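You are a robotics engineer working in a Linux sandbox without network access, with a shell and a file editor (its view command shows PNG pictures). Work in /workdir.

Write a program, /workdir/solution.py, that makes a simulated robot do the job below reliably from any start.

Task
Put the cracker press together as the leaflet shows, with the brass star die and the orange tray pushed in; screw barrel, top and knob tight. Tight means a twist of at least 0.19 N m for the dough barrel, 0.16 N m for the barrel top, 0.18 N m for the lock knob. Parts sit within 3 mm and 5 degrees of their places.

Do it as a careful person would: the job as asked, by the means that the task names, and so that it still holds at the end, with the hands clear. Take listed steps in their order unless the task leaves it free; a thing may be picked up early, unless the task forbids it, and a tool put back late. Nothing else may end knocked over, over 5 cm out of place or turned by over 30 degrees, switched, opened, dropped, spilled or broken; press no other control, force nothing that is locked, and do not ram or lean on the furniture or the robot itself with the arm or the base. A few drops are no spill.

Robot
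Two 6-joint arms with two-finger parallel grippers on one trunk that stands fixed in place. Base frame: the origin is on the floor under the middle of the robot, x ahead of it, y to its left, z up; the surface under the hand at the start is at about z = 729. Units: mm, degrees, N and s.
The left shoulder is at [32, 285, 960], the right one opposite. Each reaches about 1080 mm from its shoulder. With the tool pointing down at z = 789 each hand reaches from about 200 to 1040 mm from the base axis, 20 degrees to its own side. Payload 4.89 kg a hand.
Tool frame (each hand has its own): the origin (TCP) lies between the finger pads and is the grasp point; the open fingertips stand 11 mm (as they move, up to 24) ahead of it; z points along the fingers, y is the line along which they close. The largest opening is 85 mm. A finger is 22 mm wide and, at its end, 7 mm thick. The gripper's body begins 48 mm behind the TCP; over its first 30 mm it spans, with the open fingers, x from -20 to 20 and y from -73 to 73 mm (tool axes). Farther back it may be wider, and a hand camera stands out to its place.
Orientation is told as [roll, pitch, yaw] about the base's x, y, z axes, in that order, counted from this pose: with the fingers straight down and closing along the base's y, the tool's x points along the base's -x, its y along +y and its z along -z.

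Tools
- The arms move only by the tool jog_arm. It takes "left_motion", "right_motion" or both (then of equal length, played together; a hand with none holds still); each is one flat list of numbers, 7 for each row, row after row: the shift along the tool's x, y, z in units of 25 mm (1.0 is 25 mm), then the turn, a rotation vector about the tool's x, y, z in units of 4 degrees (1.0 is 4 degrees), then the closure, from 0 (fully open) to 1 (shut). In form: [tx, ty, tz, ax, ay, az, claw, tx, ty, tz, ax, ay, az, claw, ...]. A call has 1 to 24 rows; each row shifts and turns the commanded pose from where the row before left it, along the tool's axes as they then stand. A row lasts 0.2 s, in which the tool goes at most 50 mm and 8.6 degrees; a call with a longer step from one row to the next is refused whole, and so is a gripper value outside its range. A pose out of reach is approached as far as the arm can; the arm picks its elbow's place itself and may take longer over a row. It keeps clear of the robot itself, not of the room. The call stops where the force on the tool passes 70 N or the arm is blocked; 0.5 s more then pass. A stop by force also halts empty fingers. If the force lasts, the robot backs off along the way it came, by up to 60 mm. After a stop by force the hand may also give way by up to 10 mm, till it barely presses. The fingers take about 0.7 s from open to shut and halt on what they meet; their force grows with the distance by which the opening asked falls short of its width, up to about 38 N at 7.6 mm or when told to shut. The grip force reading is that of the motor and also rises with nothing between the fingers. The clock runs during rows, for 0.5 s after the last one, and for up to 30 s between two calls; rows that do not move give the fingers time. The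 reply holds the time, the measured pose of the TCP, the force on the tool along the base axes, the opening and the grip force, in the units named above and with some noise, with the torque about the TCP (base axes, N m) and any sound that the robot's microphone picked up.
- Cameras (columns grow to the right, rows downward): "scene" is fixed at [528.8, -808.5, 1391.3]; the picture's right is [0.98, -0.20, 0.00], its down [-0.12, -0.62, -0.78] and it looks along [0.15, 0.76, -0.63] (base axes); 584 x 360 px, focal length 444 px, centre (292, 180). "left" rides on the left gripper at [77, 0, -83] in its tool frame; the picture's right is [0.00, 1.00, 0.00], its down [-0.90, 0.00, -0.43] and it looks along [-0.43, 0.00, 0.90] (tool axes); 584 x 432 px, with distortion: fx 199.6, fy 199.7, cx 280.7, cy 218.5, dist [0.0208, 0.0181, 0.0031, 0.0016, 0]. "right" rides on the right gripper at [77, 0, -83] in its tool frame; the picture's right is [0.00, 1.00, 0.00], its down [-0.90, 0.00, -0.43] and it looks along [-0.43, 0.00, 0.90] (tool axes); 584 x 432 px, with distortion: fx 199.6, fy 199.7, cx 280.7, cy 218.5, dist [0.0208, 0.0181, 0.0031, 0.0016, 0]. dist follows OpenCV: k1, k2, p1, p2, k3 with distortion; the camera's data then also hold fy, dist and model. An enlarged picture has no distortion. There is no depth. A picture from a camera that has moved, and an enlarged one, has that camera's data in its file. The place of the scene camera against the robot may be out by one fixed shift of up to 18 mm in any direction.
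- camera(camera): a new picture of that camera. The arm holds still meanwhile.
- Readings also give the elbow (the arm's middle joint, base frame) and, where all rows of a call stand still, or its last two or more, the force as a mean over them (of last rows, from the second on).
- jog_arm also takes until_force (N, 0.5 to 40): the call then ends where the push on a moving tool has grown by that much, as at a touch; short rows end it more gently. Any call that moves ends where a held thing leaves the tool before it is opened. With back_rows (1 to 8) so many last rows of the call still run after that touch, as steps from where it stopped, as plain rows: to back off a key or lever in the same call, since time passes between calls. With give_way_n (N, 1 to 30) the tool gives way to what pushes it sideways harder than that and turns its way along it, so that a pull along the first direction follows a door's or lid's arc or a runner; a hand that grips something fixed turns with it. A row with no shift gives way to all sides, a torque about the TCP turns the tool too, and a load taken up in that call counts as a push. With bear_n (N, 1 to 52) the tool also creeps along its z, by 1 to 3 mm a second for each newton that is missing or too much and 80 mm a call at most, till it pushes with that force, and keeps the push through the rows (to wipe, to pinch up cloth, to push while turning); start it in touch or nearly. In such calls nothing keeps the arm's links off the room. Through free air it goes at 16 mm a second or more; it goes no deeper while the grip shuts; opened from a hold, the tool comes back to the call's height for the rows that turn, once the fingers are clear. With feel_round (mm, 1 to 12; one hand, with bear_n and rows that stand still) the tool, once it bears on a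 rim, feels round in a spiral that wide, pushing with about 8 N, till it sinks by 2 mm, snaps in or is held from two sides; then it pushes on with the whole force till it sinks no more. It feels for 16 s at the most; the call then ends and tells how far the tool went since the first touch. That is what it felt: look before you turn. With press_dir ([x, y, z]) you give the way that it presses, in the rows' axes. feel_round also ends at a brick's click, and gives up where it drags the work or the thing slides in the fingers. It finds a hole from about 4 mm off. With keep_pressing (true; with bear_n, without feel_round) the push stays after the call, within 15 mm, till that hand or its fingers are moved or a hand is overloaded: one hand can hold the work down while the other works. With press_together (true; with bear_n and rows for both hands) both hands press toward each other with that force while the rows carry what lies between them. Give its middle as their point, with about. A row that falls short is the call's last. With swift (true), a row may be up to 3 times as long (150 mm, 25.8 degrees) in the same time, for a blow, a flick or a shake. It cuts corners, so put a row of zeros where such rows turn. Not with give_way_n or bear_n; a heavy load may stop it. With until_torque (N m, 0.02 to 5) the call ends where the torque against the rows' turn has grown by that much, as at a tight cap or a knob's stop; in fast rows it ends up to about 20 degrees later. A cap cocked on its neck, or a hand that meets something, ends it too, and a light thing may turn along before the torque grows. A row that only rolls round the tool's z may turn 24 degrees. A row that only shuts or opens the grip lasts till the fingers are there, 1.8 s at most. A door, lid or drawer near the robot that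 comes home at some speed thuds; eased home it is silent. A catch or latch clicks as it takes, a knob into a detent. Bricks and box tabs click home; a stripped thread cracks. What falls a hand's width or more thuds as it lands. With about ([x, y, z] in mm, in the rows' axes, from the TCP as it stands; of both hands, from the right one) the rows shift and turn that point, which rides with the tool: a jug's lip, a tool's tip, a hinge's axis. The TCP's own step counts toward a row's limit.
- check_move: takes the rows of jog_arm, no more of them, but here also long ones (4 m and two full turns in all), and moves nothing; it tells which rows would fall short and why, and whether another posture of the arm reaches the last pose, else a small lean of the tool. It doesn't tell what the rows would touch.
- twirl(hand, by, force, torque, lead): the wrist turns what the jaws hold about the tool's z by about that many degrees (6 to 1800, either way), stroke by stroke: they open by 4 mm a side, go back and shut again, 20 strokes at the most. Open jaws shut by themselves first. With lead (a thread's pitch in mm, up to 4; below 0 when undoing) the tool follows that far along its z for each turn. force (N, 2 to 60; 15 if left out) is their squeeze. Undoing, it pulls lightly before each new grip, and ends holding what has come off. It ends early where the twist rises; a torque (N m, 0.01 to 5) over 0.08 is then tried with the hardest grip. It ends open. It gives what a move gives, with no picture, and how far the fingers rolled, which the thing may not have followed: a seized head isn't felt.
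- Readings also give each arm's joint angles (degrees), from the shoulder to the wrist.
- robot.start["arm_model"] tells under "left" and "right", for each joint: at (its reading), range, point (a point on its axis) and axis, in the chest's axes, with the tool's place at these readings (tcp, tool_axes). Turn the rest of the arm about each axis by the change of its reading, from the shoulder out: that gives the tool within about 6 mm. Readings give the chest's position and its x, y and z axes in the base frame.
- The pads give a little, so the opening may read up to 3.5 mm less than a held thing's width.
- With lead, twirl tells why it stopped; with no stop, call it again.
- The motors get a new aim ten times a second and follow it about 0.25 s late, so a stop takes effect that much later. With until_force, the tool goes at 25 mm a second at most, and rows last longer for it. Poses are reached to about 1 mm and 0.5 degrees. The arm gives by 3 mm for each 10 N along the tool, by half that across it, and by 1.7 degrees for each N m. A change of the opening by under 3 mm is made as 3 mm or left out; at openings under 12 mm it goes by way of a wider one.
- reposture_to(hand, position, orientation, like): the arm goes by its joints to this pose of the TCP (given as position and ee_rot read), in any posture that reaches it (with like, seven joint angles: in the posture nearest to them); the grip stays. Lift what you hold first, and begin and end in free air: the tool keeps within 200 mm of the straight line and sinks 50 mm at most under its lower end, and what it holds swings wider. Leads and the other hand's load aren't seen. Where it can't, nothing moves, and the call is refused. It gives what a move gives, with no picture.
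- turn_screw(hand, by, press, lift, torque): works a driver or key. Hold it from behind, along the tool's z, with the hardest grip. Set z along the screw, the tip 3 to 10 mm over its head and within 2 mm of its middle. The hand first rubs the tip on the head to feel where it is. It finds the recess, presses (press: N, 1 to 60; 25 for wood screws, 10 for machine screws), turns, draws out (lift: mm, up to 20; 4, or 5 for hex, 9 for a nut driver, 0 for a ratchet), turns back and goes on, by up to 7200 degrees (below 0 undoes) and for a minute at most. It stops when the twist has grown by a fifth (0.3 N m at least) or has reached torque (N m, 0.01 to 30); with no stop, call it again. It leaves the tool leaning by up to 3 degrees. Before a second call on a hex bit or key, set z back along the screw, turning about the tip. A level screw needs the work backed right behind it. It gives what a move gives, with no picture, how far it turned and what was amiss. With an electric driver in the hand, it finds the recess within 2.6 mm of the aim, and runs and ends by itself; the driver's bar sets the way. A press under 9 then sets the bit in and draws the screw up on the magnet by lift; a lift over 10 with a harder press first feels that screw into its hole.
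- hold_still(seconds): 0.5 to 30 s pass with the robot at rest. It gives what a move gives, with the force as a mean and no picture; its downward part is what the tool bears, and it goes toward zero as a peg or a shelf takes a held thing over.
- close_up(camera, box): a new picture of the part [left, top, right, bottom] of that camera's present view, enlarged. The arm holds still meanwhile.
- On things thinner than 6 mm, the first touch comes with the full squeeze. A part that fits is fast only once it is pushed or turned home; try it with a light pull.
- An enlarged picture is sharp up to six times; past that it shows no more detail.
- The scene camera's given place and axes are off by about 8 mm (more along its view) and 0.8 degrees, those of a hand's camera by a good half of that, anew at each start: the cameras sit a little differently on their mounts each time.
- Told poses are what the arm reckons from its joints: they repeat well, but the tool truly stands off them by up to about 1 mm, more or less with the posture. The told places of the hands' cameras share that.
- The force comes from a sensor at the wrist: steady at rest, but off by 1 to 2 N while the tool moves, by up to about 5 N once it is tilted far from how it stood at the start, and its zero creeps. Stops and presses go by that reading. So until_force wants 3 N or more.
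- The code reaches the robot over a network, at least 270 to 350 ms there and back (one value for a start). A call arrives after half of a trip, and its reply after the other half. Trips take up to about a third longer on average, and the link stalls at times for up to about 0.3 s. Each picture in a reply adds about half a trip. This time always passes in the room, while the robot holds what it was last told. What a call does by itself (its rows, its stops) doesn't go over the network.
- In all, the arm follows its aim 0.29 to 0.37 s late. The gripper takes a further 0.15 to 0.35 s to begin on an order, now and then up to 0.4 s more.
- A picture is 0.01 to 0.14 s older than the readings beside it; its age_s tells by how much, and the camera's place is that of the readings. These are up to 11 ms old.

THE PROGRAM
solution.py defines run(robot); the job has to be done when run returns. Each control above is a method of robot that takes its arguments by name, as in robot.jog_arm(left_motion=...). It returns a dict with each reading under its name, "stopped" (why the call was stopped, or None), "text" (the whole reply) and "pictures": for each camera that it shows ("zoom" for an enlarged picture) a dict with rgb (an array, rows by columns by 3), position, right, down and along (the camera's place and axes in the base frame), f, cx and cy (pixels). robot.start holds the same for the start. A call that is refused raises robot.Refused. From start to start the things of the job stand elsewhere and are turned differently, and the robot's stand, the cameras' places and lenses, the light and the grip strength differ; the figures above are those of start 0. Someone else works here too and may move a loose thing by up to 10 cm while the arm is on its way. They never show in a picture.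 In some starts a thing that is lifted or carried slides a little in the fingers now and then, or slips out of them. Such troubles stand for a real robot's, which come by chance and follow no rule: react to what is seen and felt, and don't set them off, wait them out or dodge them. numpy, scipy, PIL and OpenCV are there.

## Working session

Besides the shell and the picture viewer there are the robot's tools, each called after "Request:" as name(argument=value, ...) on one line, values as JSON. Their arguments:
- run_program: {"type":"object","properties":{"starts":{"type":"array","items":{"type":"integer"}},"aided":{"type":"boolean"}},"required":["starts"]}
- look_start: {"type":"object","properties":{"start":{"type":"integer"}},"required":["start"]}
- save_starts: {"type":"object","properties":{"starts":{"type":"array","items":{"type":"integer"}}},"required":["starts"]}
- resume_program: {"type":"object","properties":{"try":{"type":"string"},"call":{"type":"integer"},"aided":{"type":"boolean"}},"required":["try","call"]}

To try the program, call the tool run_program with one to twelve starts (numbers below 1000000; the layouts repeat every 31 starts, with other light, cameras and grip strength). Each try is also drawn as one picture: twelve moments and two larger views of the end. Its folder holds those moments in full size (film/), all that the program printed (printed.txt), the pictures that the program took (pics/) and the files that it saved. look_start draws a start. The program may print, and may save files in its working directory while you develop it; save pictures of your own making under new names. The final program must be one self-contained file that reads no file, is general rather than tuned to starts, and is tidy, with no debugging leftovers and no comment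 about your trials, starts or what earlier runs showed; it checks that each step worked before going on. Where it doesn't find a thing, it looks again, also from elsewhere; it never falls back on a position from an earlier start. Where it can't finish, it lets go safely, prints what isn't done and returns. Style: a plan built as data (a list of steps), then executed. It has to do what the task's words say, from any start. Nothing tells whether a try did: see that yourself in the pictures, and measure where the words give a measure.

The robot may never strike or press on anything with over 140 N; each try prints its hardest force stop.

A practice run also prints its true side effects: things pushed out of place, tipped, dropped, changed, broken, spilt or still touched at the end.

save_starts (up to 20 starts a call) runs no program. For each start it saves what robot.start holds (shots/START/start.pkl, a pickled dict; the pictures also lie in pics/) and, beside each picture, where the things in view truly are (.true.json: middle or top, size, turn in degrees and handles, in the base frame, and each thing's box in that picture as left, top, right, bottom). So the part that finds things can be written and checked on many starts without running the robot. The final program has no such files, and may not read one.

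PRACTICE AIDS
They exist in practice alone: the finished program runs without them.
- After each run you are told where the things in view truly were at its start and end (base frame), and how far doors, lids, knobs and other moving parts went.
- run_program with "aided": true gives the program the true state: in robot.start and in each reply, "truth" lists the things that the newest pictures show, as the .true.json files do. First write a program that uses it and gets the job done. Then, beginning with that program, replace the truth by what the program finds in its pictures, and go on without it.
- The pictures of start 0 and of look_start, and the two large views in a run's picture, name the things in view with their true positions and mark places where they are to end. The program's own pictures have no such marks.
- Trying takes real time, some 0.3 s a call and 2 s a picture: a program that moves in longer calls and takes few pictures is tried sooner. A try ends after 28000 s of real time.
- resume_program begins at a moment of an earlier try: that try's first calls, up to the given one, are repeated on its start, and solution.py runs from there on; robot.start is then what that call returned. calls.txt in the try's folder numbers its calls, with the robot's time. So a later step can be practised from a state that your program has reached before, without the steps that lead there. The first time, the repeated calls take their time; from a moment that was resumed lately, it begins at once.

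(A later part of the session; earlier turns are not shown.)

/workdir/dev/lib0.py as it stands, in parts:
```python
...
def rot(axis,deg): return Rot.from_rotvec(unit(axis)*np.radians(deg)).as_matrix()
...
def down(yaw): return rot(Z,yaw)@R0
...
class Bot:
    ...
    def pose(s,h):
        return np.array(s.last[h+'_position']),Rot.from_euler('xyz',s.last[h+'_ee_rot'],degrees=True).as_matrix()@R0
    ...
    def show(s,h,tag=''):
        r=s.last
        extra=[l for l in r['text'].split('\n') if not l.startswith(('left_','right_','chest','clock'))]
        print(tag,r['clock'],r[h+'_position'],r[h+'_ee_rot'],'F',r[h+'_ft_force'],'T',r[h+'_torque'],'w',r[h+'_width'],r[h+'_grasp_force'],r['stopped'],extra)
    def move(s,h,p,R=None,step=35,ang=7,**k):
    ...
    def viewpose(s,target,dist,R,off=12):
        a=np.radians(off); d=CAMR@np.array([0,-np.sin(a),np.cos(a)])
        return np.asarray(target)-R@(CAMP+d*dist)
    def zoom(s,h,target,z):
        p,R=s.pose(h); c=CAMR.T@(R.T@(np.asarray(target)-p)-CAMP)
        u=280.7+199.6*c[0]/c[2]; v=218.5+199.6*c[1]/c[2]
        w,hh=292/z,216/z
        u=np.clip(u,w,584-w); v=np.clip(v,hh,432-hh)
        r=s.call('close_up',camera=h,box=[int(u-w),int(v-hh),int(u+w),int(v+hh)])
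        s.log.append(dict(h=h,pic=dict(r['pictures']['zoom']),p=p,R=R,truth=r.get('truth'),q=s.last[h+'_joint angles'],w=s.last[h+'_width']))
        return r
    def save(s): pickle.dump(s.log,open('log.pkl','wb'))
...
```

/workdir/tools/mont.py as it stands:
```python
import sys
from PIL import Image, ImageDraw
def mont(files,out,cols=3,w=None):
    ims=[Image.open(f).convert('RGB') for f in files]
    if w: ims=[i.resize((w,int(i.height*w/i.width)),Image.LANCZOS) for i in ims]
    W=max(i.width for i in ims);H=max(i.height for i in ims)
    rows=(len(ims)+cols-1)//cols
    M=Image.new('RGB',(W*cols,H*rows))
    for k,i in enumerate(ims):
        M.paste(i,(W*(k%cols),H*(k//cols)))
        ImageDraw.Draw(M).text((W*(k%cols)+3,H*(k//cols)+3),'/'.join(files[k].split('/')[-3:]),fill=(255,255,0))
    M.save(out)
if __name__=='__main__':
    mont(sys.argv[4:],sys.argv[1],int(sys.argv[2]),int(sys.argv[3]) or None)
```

Request:
run_program(starts=[9], aided=true)

```text
start 9: the program ran to its end; ended at 46 s after 28 calls; force stops 0; side effects: none; picture: runs/003_start9/film.png
truly, at the start (base frame, mm): press stand middle [734.0, -44.0, 768.0], turned -100.0 degrees; catch tray middle [859.0, 290.0, 739.0], turned -153.0 degrees; star die middle [731.0, 166.0, 737.0], turned 158.0 degrees; plunger middle [849.0, 161.0, 796.0], turned -176.0 degrees; plunger handle middle [697.0, -249.0, 738.0], turned -51.0 degrees; dough barrel middle [887.0, -174.0, 752.0], turned -164.0 degrees; barrel top middle [809.0, -271.0, 741.0], turned 56.0 degrees; lock knob middle [735.0, -346.0, 739.0], turned -65.0 degrees; ribbon die middle [741.0, 237.0, 737.0], turned -65.0 degrees; press parts board middle [831.0, 192.0, 726.0], turned -90.0 degrees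; brown mailer left inner wall middle [755.0, -562.0, 724.0], turned to 0.0 degrees (shut 90.0, open 0.0); brown mailer left wall top middle [754.0, -592.0, 724.0], turned to 0.0 degrees (shut 90.0, open 0.0); press parts board middle [812.0, -252.0, 726.0], turned -94.0 degrees; brown mailer left front ear middle [667.0, -624.0, 724.0], turned to -0.0 degrees (shut 90.0, open 0.0); brown mailer left outer wall middle [754.0, -622.0, 724.0], turned to 0.0 degrees (shut 90.0, open 0.0); brown mailer left back ear middle [841.0, -625.0, 724.0], turned to 0.0 degrees (shut 90.0, open 0.0)
truly, at the end (base frame, mm): press stand middle [826.0, -11.0, 768.0], turned -102.0 degrees; catch tray middle [859.0, 290.0, 739.0], turned -153.0 degrees; star die middle [731.0, 166.0, 737.0], turned 158.0 degrees; plunger middle [849.0, 161.0, 796.0], turned -176.0 degrees; plunger handle middle [697.0, -249.0, 738.0], turned -51.0 degrees; dough barrel middle [887.0, -174.0, 752.0], turned -164.0 degrees; barrel top middle [809.0, -271.0, 741.0], turned 56.0 degrees; lock knob middle [735.0, -346.0, 739.0], turned -65.0 degrees; press parts board middle [812.0, -252.0, 726.0], turned -94.0 degrees; press parts board middle [831.0, 192.0, 726.0], turned -90.0 degrees; ribbon die middle [741.0, 237.0, 737.0], turned -65.0 degrees; press leaflet middle [1139.0, -81.0, 855.0], turned -87.0 degrees
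truly, parts that move: brown mailer left inner wall turns from 90 (shut) to 0 (open) degrees: 0 at the start, 0 to 0 on the way, 0 at the end; brown mailer left wall top turns from 90 (shut) to 0 (open) degrees: 0 at the start, 0 to 0 on the way, 0 at the end; brown mailer left front ear turns from 90 (shut) to 0 (open) degrees: -0 at the start, -0 to -0 on the way, -0 at the end; brown mailer left outer wall turns from 90 (shut) to 0 (open) degrees: 0 at the start, 0 to 0 on the way, 0 at the end; brown mailer left back ear turns from 90 (shut) to 0 (open) degrees: 0 at the start, 0 to 0 on the way, 0 at the end
0] w 85.2 0.1 None ["right joints allow a turn about the tool's z of: [150.0, -190.0]"]
1.6831610202789307 0.624326229095459 [19.1, 41.2, 0.0, 57.9, 99.0, 90.2, 19.1]
[735.2 -37.1 976.7] 19.7 [735.4, -37.9, 978.4] [0.1, -0.1, 80.1] F [-0.6, 0.0, -0.1] T [0.0, -0.07, 0.01] w 85.2 0.1 None ["right joints allow a turn about the tool's z of: [230.0, -110.0]"]
1.7830300331115723 0.5474832057952881 [19.5, 40.7, 0.0, 58.4, 99.1, 89.9, -60.6]
[718.7 -38.4 937.8] 23.6 [718.4, -38.3, 936.9] [-0.1, -0.1, 160.2] F [0.4, -0.5, 0.1] T [0.07, 0.06, 0.0] w 85.2 0.0 None ["right joints allow a turn about the tool's z of: [310.0, -30.0]"]
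1.778374195098877 0.6216373443603516 [19.9, 39.8, 0.0, 66.2, 106.0, 89.9, -140.3]
[ 720.7 -119.4  909.8] 27.8 [720.2, -119.8, 910.7] [0.0, -35.1, 79.8] F [-1.1, -0.5, 0.3] T [0.03, -0.1, -0.09] w 85.2 0.1 None ["right joints allow a turn about the tool's z of: [250.0, -100.0]"]
1.9056544303894043 0.5477144718170166 [2.6, 31.9, 0.0, 93.7, 134.5, 55.9, -74.4]
[645.4 -44.  902.6] 31.8 [645.8, -43.7, 902.3] [-0.3, -40.2, 0.1] F [-0.4, -0.6, 0.3] T [0.08, 0.02, 0.0] w 85.2 0.1 None ["right joints allow a turn about the tool's z of: [150.0, -190.0]"]
1.8190116882324219 0.649446964263916 [27.7, 31.0, 0.0, 108.1, 175.9, 107.7, 21.8]
[596.8 -44.  852.6] 34.1 [596.8, -44.4, 852.5] [0.2, -65.0, -0.1] F [0.3, -0.8, 1.5] T [0.06, 0.26, 0.03] w 85.2 0.1 None ["right joints allow a turn about the tool's z of: [160.0, -190.0]"]
1.4737300872802734 0.5875329971313477 [34.0, 48.0, 0.0, 116.0, 224.6, 120.4, 16.0]
[712.1  16.  916. ] 37.9 [711.5, 15.7, 915.4] [-0.4, -30.0, -69.7] F [1.0, 0.9, -0.1] T [-0.1, 0.13, -0.1] w 85.2 0.0 None ["right joints allow a turn about the tool's z of: [70.0, -280.0]"]
1.8801348209381104 0.7313389778137207 [32.6, 51.0, 0.0, 52.2, 95.8, 119.2, 104.3]
[731.6 -50.6 976.7] 41.0 [732.1, -49.8, 977.1] [-0.1, 0.3, -110.1] F [0.0, -0.6, -0.9] T [0.09, 0.0, -0.01] w 85.2 0.2 None ["right joints allow a turn about the tool's z of: [40.0, -300.0]"]
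1.4072182178497314 0.5452091693878174 [18.7, 39.3, 0.0, 61.0, 100.3, 89.7, 128.8]
[788.4 -44.  889.8] 45.7 [788.7, -45.1, 889.7] [-0.2, 12.9, 0.0] F [0.0, -0.1, 0.1] T [0.01, -0.01, 0.02] w 85.2 0.1 None ["right joints allow a turn about the tool's z of: [150.0, -190.0]"]
2.273604393005371 0.5659379959106445 [16.8, 60.3, 0.0, 33.2, 81.0, 86.5, 16.4]
dict_keys(['stopped', 'text', '2.43 times; it has an f, cx and cy of its own', 'truth', 'pictures']) 2.43 times; it has an f, cx and cy of its own
```

```bash
cd /workdir; head -c 4500 runs/003_start9/printed.txt; ls runs/003_start9 runs/003_start9/pics;  python3 tools/mont.py tmp/a.png 3 0 runs/003_start9/pics/*zoom.png
```

```text
1.4115185737609863 dict_keys(['stopped', 'text', 'clock', 'left_position', 'left_ee_rot', 'left_ft_force', 'left_torque', 'left_width', 'left_grasp_force', 'left_joint angles', 'left_elbow', 'right_position', 'right_ee_rot', 'right_ft_force', 'right_torque', 'right_width', 'right_grasp_force', 'right_joint angles', 'right_elbow', "left joints allow a turn about the tool's z of", 'chest position', 'chest axes', 'truth', 'pictures']) dict_keys([]) <class 'dict'> <class 'dict'>
clock: 2.6
left_position: [449.2, 450.1, 1050.5]
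left_ee_rot: [-0.2, -0.2, 0.0]
left_ft_force: [-0.2, -0.7, 0.2]
left_torque: [0.1, -0.02, 0.02]
left_width: 85.2
left_grasp_force: 0.1
left_joint angles: [-24.7, -16.2, 0.0, 117.3, 101.2, 89.7, -24.7]
left_elbow: [-44.9, 364.0, 1368.0]
right_position: [646.2, -402.7, 1054.0]
right_ee_rot: [0.0, -0.1, 0.0]
right_ft_force: [0.2, 0.2, 0.1]
right_torque: [-0.03, 0.03, 0.0]
right_width: 85.2
right_grasp_force: 0.1
right_joint angles: [-11.5, 11.8, 0.0, 90.0, 101.8, 90.0, -11.5]
right_elbow: [146.7, -430.0, 1376.1]
left joints allow a turn about the tool's z of: [150.0, -200.0]
chest position: [0.0, 0.1, 960.1]
chest axes: [[1.0, 0.0001, 0.0001], [-0.0001, 1.0, 0.0], [-0.0001, 0.0, 1.0]]
 3.9 [449.7, 450.0, 1050.5] [0.0, 0.0, 0.0] F [0.1, -0.8, 0.0] T [0.11, 0.01, 0.01] w 85.2 0.0 None ["left joints allow a turn about the tool's z of: [150.0, -200.0]"]
 5.0 [449.7, 450.0, 1050.5] [0.0, 0.0, 0.0] F [0.1, -0.6, 0.1] T [0.08, 0.01, 0.01] w 85.2 0.0 None ["left joints allow a turn about the tool's z of: [150.0, -200.0]"]
 6.3 [449.7, 450.0, 1050.5] [0.0, 0.0, 0.0] F [-0.1, -0.8, -0.2] T [0.11, -0.02, 0.0] w 85.2 0.1 None ["left joints allow a turn about the tool's z of: [150.0, -200.0]"]
 7.5 [449.7, 450.0, 1050.5] [0.0, 0.0, 0.0] F [0.2, -0.7, 0.0] T [0.11, 0.01, 0.01] w 85.2 0.1 None ["left joints allow a turn about the tool's z of: [150.0, -200.0]"]
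 8.7 [449.7, 450.0, 1050.5] [0.0, 0.0, 0.0] F [0.0, -0.7, 0.0] T [0.11, -0.01, 0.01] w 85.2 0.1 None ["left joints allow a turn about the tool's z of: [150.0, -200.0]"]
 9.9 [449.7, 450.0, 1050.5] [0.0, 0.0, 0.0] F [-0.1, -0.7, 0.1] T [0.1, -0.02, 0.01] w 85.2 0.1 None ["left joints allow a turn about the tool's z of: [150.0, -200.0]"]
 11.1 [449.7, 450.0, 1050.5] [0.0, 0.0, 0.0] F [0.0, -0.9, 0.2] T [0.12, -0.01, 0.01] w 85.2 0.0 None ["left joints allow a turn about the tool's z of: [150.0, -200.0]"]
 12.3 [448.5, 450.1, 1050.7] [0.0, 0.0, 0.0] F [0.1, -0.6, -0.1] T [0.1, 0.02, 0.01] w 85.2 0.0 None ["left joints allow a turn about the tool's z of: [150.0, -200.0]"]
{'stopped': None, 'text': 'left hand would fall short: row 1 (row 1: joint 3 at its end (1 is at the shoulder); short by 281.0 mm and 0.0 degrees; no clear posture reaches the last pose from here)', 'left hand would fall short': 'row 1 (row 1: joint 3 at its end (1 is at the shoulder); short by 281.0 mm and 0.0 degrees; no clear posture reaches the last pose from here)', 'truth': [{'name': 'press stand', 'centre': [734.0, -44.0, 768.0], 'size': [140.0, 150.0, 92.0], 'yaw': -100.0, 'tilt': 0, 'foot_top_z': [722.0, 814.0]}, {'name': 'catch tray', 'centre': [859.0, 290.0, 739.0], 'size': [76.0, 116.0, 18.0], 'yaw': -153.0, 'tilt': 0, 'foot_top_z': [730.0, 748.0]}, {'name': 'star die', 'centre': [731.0, 166.0, 737.0], 'size': [40.0, 40.0, 13.0], 'yaw': 158.0, 'tilt': 0, 'foot_top_z': [730.0, 743.0]}, {'name': 'plunger', 'centre': [849.0, 161.0, 796.0], 'size': [36.0, 36.0, 131.0], 'yaw': -176.0, 'tilt': 0, 'foot_top_z': [730.0, 861.0]}, {'name': 'plunger handle', 'centre': [697.0, -249.0, 738.0], 'size': [116.0, 24.0, 16.0], 'yaw': -51.0, 'tilt': 0, 'foot_top_z': [730.0, 746.0]}, {'name': 'dough barrel', 'centre':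 [887.0, -174.0, 752.0], 'size': [56.0, 56.0, 100.0], 'yaw': -164.0, 'tilt': 90, 'foot_top_z': [724.0, 780.0]}, {'name': 'barrel top', 'centre': [809.0, -271.0, 741.0], 'size': [54.0, 54.0, 22.0], 'yaw': 56.0, 'tilt': 0, 'foot_top_z': [730.0, 752.0]}, {'name': 'lock knob', 'centre': [735.0, -346.0, 739.0], 'size': [28.0, 28.0, 17.0], 'yaw': -65.0, 'tilt': 0, 'foot_top_z': [730.0, 747.0]}, {'name': 'brown mailer left inner wall', 'centre': [755.0, -562.0, 724.0], 'handles': [[755.0, -544.0, 724.0]], 'moves': 'turns', 'axis': [1.0, -0.01, 0.0], 'pivot': [754.0, -588.0, 724.0], 'now': 0.0, 'shut_open': [90.0, 0.0]}, {'name': 'brown mailer left wall top', 'centre': [754.0, -592.0, 724.0], 'moves': 'turns', 'axis': [1.0, -0.01, 0.0], 'pivot': [754.0, -595.0, 724.0], 'now': 0.0, 'shut_open': [90.0runs/003_start9:
calls.txt
film
film.png
log.pkl
pics
printed.txt
solution.py

runs/003_start9/pics:
000_left.json
000_left.png
000_right.json
000_right.png
000_scene.json
000_scene.png
014_zoom.json
014_zoom.png
017_zoom.json
017_zoom.png
020_zoom.json
020_zoom.png
022_zoom.json
022_zoom.png
025_zoom.json
025_zoom.png
027_zoom.json
027_zoom.png
030_zoom.json
030_zoom.png
032_zoom.json
032_zoom.png
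035_zoom.json
035_zoom.png
```

View /workdir/tmp/a.png

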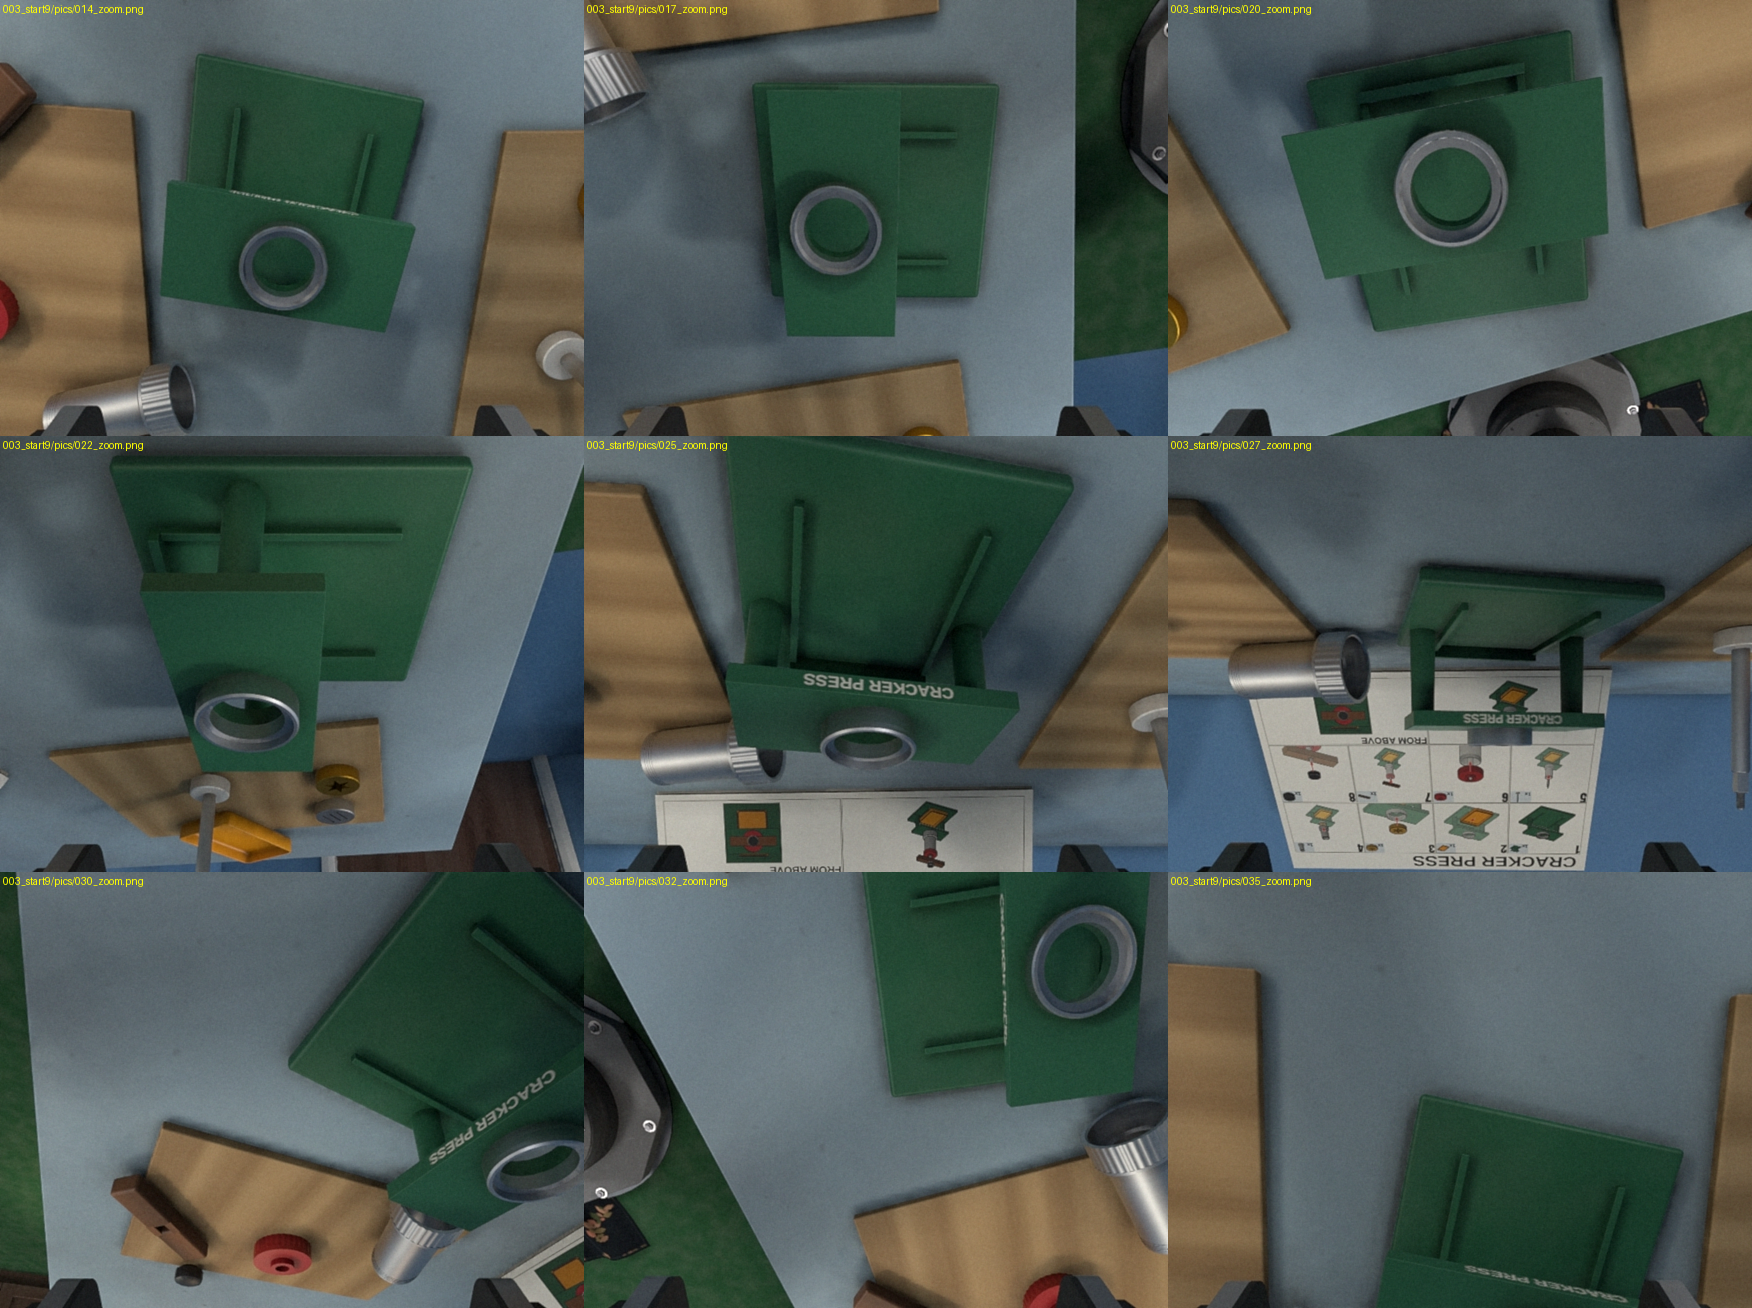

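```bash
cd /workdir; sed -i "s/('left_','right_','chest','clock')/('left_','right_','chest','clock','left joints','right joints')/" dev/lib0.py; cat > dev/e2.py <<'EOF'
def run(robot):
    b=Bot(robot)
    tr={t['name']:t for t in robot.start['truth']}
    def views(h,name,lst):
        for yaw,tilt,dist,z,dz in lst:
            c=np.array(tr[name]['centre'])+[0,0,dz]
            R=down(yaw)@rot(Y,-tilt)
            p=b.viewpose(c,dist,R)
            p0,_=b.pose(h)
            b.move(h,[p0[0],p0[1],max(p0[2],930)])
            b.move(h,[p[0],p[1],max(p[2],930)],R)
            b.move(h,p,R); b.show(h,name+str(p.round(1)))
            r=b.zoom(h,c,z); b.log[-1]['name']=name
            tr.update({t['name']:t for t in r['truth']})
    b.move('left',[450,450,1050],down(0))
    views('right','press stand',[(0,0,300,2.4,0),(80,0,300,2.4,0),(160,0,260,2.2,0),(80,35,250,2,0),(0,40,250,2,0),(-70,30,250,2,0),(-110,0,300,2.4,0),(80,55,280,2.4,0)])
    views('right','dough barrel',[(0,0,200,3,0),(60,25,200,3,0),(-40,25,220,3,0)])
    for n,z in (('barrel top',5),('lock knob',6),('plunger handle',3)):
        views('right',n,[(0,-12,190,z,0),(60,45,200,z,0),(0,55,220,z,0)])
    b.move('right',[450,-450,1050],down(0))
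    views('left','press stand',[(0,0,300,2.4,0),(-80,0,300,2.4,0),(-160,0,260,2.2,0),(-80,35,280,2.2,0),(0,40,250,2,0),(70,20,250,2,0),(110,0,300,2.4,0),(0,60,260,2.4,0)])
    for n,z in (('star die',6),('ribbon die',6),('catch tray',3)):
        views('left',n,[(0,-12,240,z,0),(-60,45,220,z,0),(0,55,220,z,0)])
    views('left','plunger',[(0,-12,150,6,60),(0,60,220,2.5,0),(0,60,150,6,45),(-45,60,150,6,45),(-45,50,180,6,-55),(-45,55,220,2.5,0)])
    b.save()
EOF
cat dev/lib0.py dev/e2.py > solution.py
```

```text
(no output)
```

Request:
run_program(starts=[14], aided=true)

```text
start 14: the program ran to its end; ended at 279 s after 176 calls; force stops 0; side effects: none; picture: runs/004_start14/film.png
truly, at the start (base frame, mm): press stand middle [749.0, -15.0, 782.0], turned 165.0 degrees; catch tray middle [912.0, 297.0, 753.0], turned -103.0 degrees; star die middle [750.0, 109.0, 750.0], turned 4.0 degrees; plunger middle [809.0, 168.0, 809.0], turned -87.0 degrees; plunger handle middle [623.0, -249.0, 752.0], turned -110.0 degrees; dough barrel middle [847.0, -308.0, 765.0], turned 99.0 degrees; barrel top middle [758.0, -322.0, 755.0], turned 132.0 degrees; lock knob middle [604.0, -156.0, 752.0], turned -140.0 degrees; brown mailer left inner wall middle [659.0, -537.0, 737.0], turned to 0.0 degrees (shut 90.0, open 0.0); brown mailer left wall top middle [656.0, -566.0, 737.0], turned to 0.0 degrees (shut 90.0, open 0.0); press parts board middle [720.0, -222.0, 740.0], turned -92.0 degrees; ribbon die middle [736.0, 244.0, 750.0], turned -62.0 degrees; brown mailer left outer wall middle [652.0, -596.0, 737.0], turned to 0.0 degrees (shut 90.0, open 0.0); brown mailer left front ear middle [566.0, -590.0, 737.0], turned to -0.0 degrees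 (shut 90.0, open 0.0); brown mailer left back ear middle [738.0, -608.0, 737.0], turned to 0.0 degrees (shut 90.0, open 0.0); press parts board middle [829.0, 204.0, 740.0], turned -87.0 degrees
truly, at the end (base frame, mm): press stand middle [749.0, -15.0, 782.0], turned 165.0 degrees; catch tray middle [912.0, 297.0, 753.0], turned -103.0 degrees; star die middle [750.0, 109.0, 750.0], turned 4.0 degrees; plunger middle [809.0, 168.0, 809.0], turned -87.0 degrees; plunger handle middle [623.0, -249.0, 752.0], turned -110.0 degrees; dough barrel middle [847.0, -308.0, 765.0], turned 99.0 degrees; barrel top middle [758.0, -322.0, 755.0], turned 132.0 degrees; lock knob middle [604.0, -156.0, 752.0], turned -140.0 degrees; ribbon die middle [736.0, 244.0, 750.0], turned -62.0 degrees; press parts board middle [829.0, 204.0, 740.0], turned -87.0 degrees; brown mailer left front ear middle [566.0, -590.0, 737.0], turned to -0.0 degrees (shut 90.0, open 0.0); brown mailer left inner wall middle [659.0, -537.0, 737.0], turned to 0.0 degrees (shut 90.0, open 0.0); brown mailer left wall top middle [656.0, -566.0, 737.0], turned to 0.0 degrees (shut 90.0, open 0.0); brown mailer left outer wall middle [652.0, -596.0, 737.0], turned to 0.0 degrees (shut 90.0, open 0.0); brown mailer front wall middle [552.0, -711.0, 737.0], turned to 0.0 degrees (shut 90.0, open 0.0)
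truly, parts that move: brown mailer left inner wall turns from 90 (shut) to 0 (open) degrees: 0 at the start, 0 to 0 on the way, 0 at the end; brown mailer left wall top turns from 90 (shut) to 0 (open) degrees: 0 at the start, 0 to 0 on the way, 0 at the end; brown mailer left outer wall turns from 90 (shut) to 0 (open) degrees: 0 at the start, 0 to 0 on the way, 0 at the end; brown mailer left front ear turns from 90 (shut) to 0 (open) degrees: -0 at the start, -0 to -0 on the way, -0 at the end; brown mailer left back ear turns from 90 (shut) to 0 (open) degrees: 0 at the start, 0 to 0 on the way, 0 at the end; brown mailer left lid wing turns from 90 (shut) to 0 (open) degrees: 0 at the start, 0 to 0 on the way, 0 at the end; brown mailer back wall turns from 90 (shut) to 0 (open) degrees: -0 at the start, -0 to -0 on the way, -0 at the end; brown mailer front wall turns from 90 (shut) to 0 (open) degrees: 0 at the start, 0 to 0 on the way, 0 at the end
0.0, -0.02] w 85.2 0.0 None []
press stand[746.6  -8.4 990.7] 181.8 [747.0, -7.9, 990.9] [0.2, 0.2, 110.1] F [0.0, 0.5, 0.2] T [-0.08, 0.0, 0.01] w 85.2 0.2 None []
press stand[610.1 -15.  881. ] 189.4 [610.1, -15.0, 880.7] [0.0, -59.9, -0.2] F [0.5, -0.7, -0.5] T [0.07, -0.01, 0.07] w 85.2 0.0 None []
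star die[801.8 109.  892.7] 195.8 [801.7, 108.4, 892.5] [-0.1, 12.1, 0.0] F [-1.1, 0.9, 0.0] T [-0.14, -0.16, 0.05] w 85.2 0.0 None []
star die[712.8 173.5 860.7] 202.4 [712.7, 173.4, 860.0] [-0.5, -45.2, -59.8] F [-2.5, -1.6, 1.0] T [0.26, -0.18, 0.32] w 85.2 0.1 None []
star die[657.5 109.  846.1] 208.6 [657.1, 109.4, 846.2] [0.2, -55.0, 0.1] F [0.6, -0.4, -0.7] T [0.07, -0.01, 0.06] w 85.2 0.2 None []
ribbon die[787.8 244.  892.7] 215.1 [787.8, 243.7, 893.2] [-0.1, 12.1, -0.1] F [-0.9, 1.0, 0.4] T [-0.15, -0.14, 0.05] w 85.2 0.1 None []
ribbon die[698.8 308.5 860.7] 221.7 [698.3, 308.7, 860.5] [-0.4, -44.9, -59.8] F [-2.1, -1.4, 1.4] T [0.29, -0.14, 0.29] w 85.2 0.1 None []
ribbon die[643.5 244.  846.1] 227.9 [644.1, 244.1, 845.7] [-0.1, -55.2, 0.4] F [0.4, -1.0, -0.7] T [0.1, -0.07, 0.14] w 85.2 0.1 None []
catch tray[963.8 297.  895.7] 234.2 [927.9, 289.7, 928.2] [0.2, 4.5, 0.0] F [-0.6, 0.3, 0.4] T [-0.04, -0.09, 0.01] w 85.2 0.1 None ['left hand out of reach, approached as far as the arm can: row 1 (row 1: joint 3 at its end (1 is at the shoulder); short by 24.0 mm and 4.0 degrees)']
catch tray[874.8 361.5 863.7] 240.5 [874.9, 361.1, 863.0] [-0.2, -45.0, -60.1] F [-2.5, -1.7, 2.0] T [0.34, -0.14, 0.33] w 85.2 0.0 None []
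catch tray[819.5 297.  849.1] 246.7 [819.6, 297.7, 849.2] [-0.1, -54.9, 0.1] F [0.8, -0.4, -0.3] T [0.06, 0.03, 0.06] w 85.2 0.1 None []
plunger[863.1 168.  921.8] 253.2 [863.5, 168.5, 921.0] [-0.2, 12.2, 0.1] F [-1.3, 0.3, -0.1] T [-0.07, -0.18, 0.05] w 85.2 0.1 None []
plunger[708.4 168.  896.7] 259.4 [707.6, 168.2, 897.1] [0.1, -59.9, 0.3] F [0.8, -1.2, -0.5] T [0.1, 0.0, 0.18] w 85.2 0.1 None []
plunger[775.6 168.  921.8] 263.6 [776.1, 167.3, 922.7] [0.1, -59.9, -0.3] F [-0.1, -0.9, -0.9] T [0.1, -0.12, 0.12] w 85.2 0.1 None []
plunger[785.4 191.6 921.8] 268.8 [785.1, 191.6, 922.1] [-0.4, -60.1, -44.8] F [-2.1, -1.8, 2.2] T [0.33, 0.08, 0.39] w 85.2 0.0 None []
plunger[775.1 201.9 840. ] 273.4 [775.1, 201.8, 840.5] [-0.1, -50.1, -44.9] F [-1.5, -1.4, 1.4] T [0.25, -0.01, 0.25] w 85.2 0.1 None []
plunger[743.6 233.4 905.1] 278.0 [743.5, 233.2, 905.1] [-0.4, -54.8, -45.0] F [-1.7, -1.8, 1.2] T [0.26, -0.04, 0.31] w 85.2 0.1 None []
```

```bash
cd /workdir; F=(runs/004_start14/pics/*zoom.png); python3 tools/mont.py tmp/a.png 3 0 ${F[@]:8:12};  python3 tools/mont.py tmp/b.png 3 0 ${F[@]:28:3} ${F[@]:34:9}; python3 tools/mont.py tmp/c.png 3 0 ${F[@]:3:3} ${F[7]} ${F[23]} ${F[27]}
```

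```text
(no output)
```

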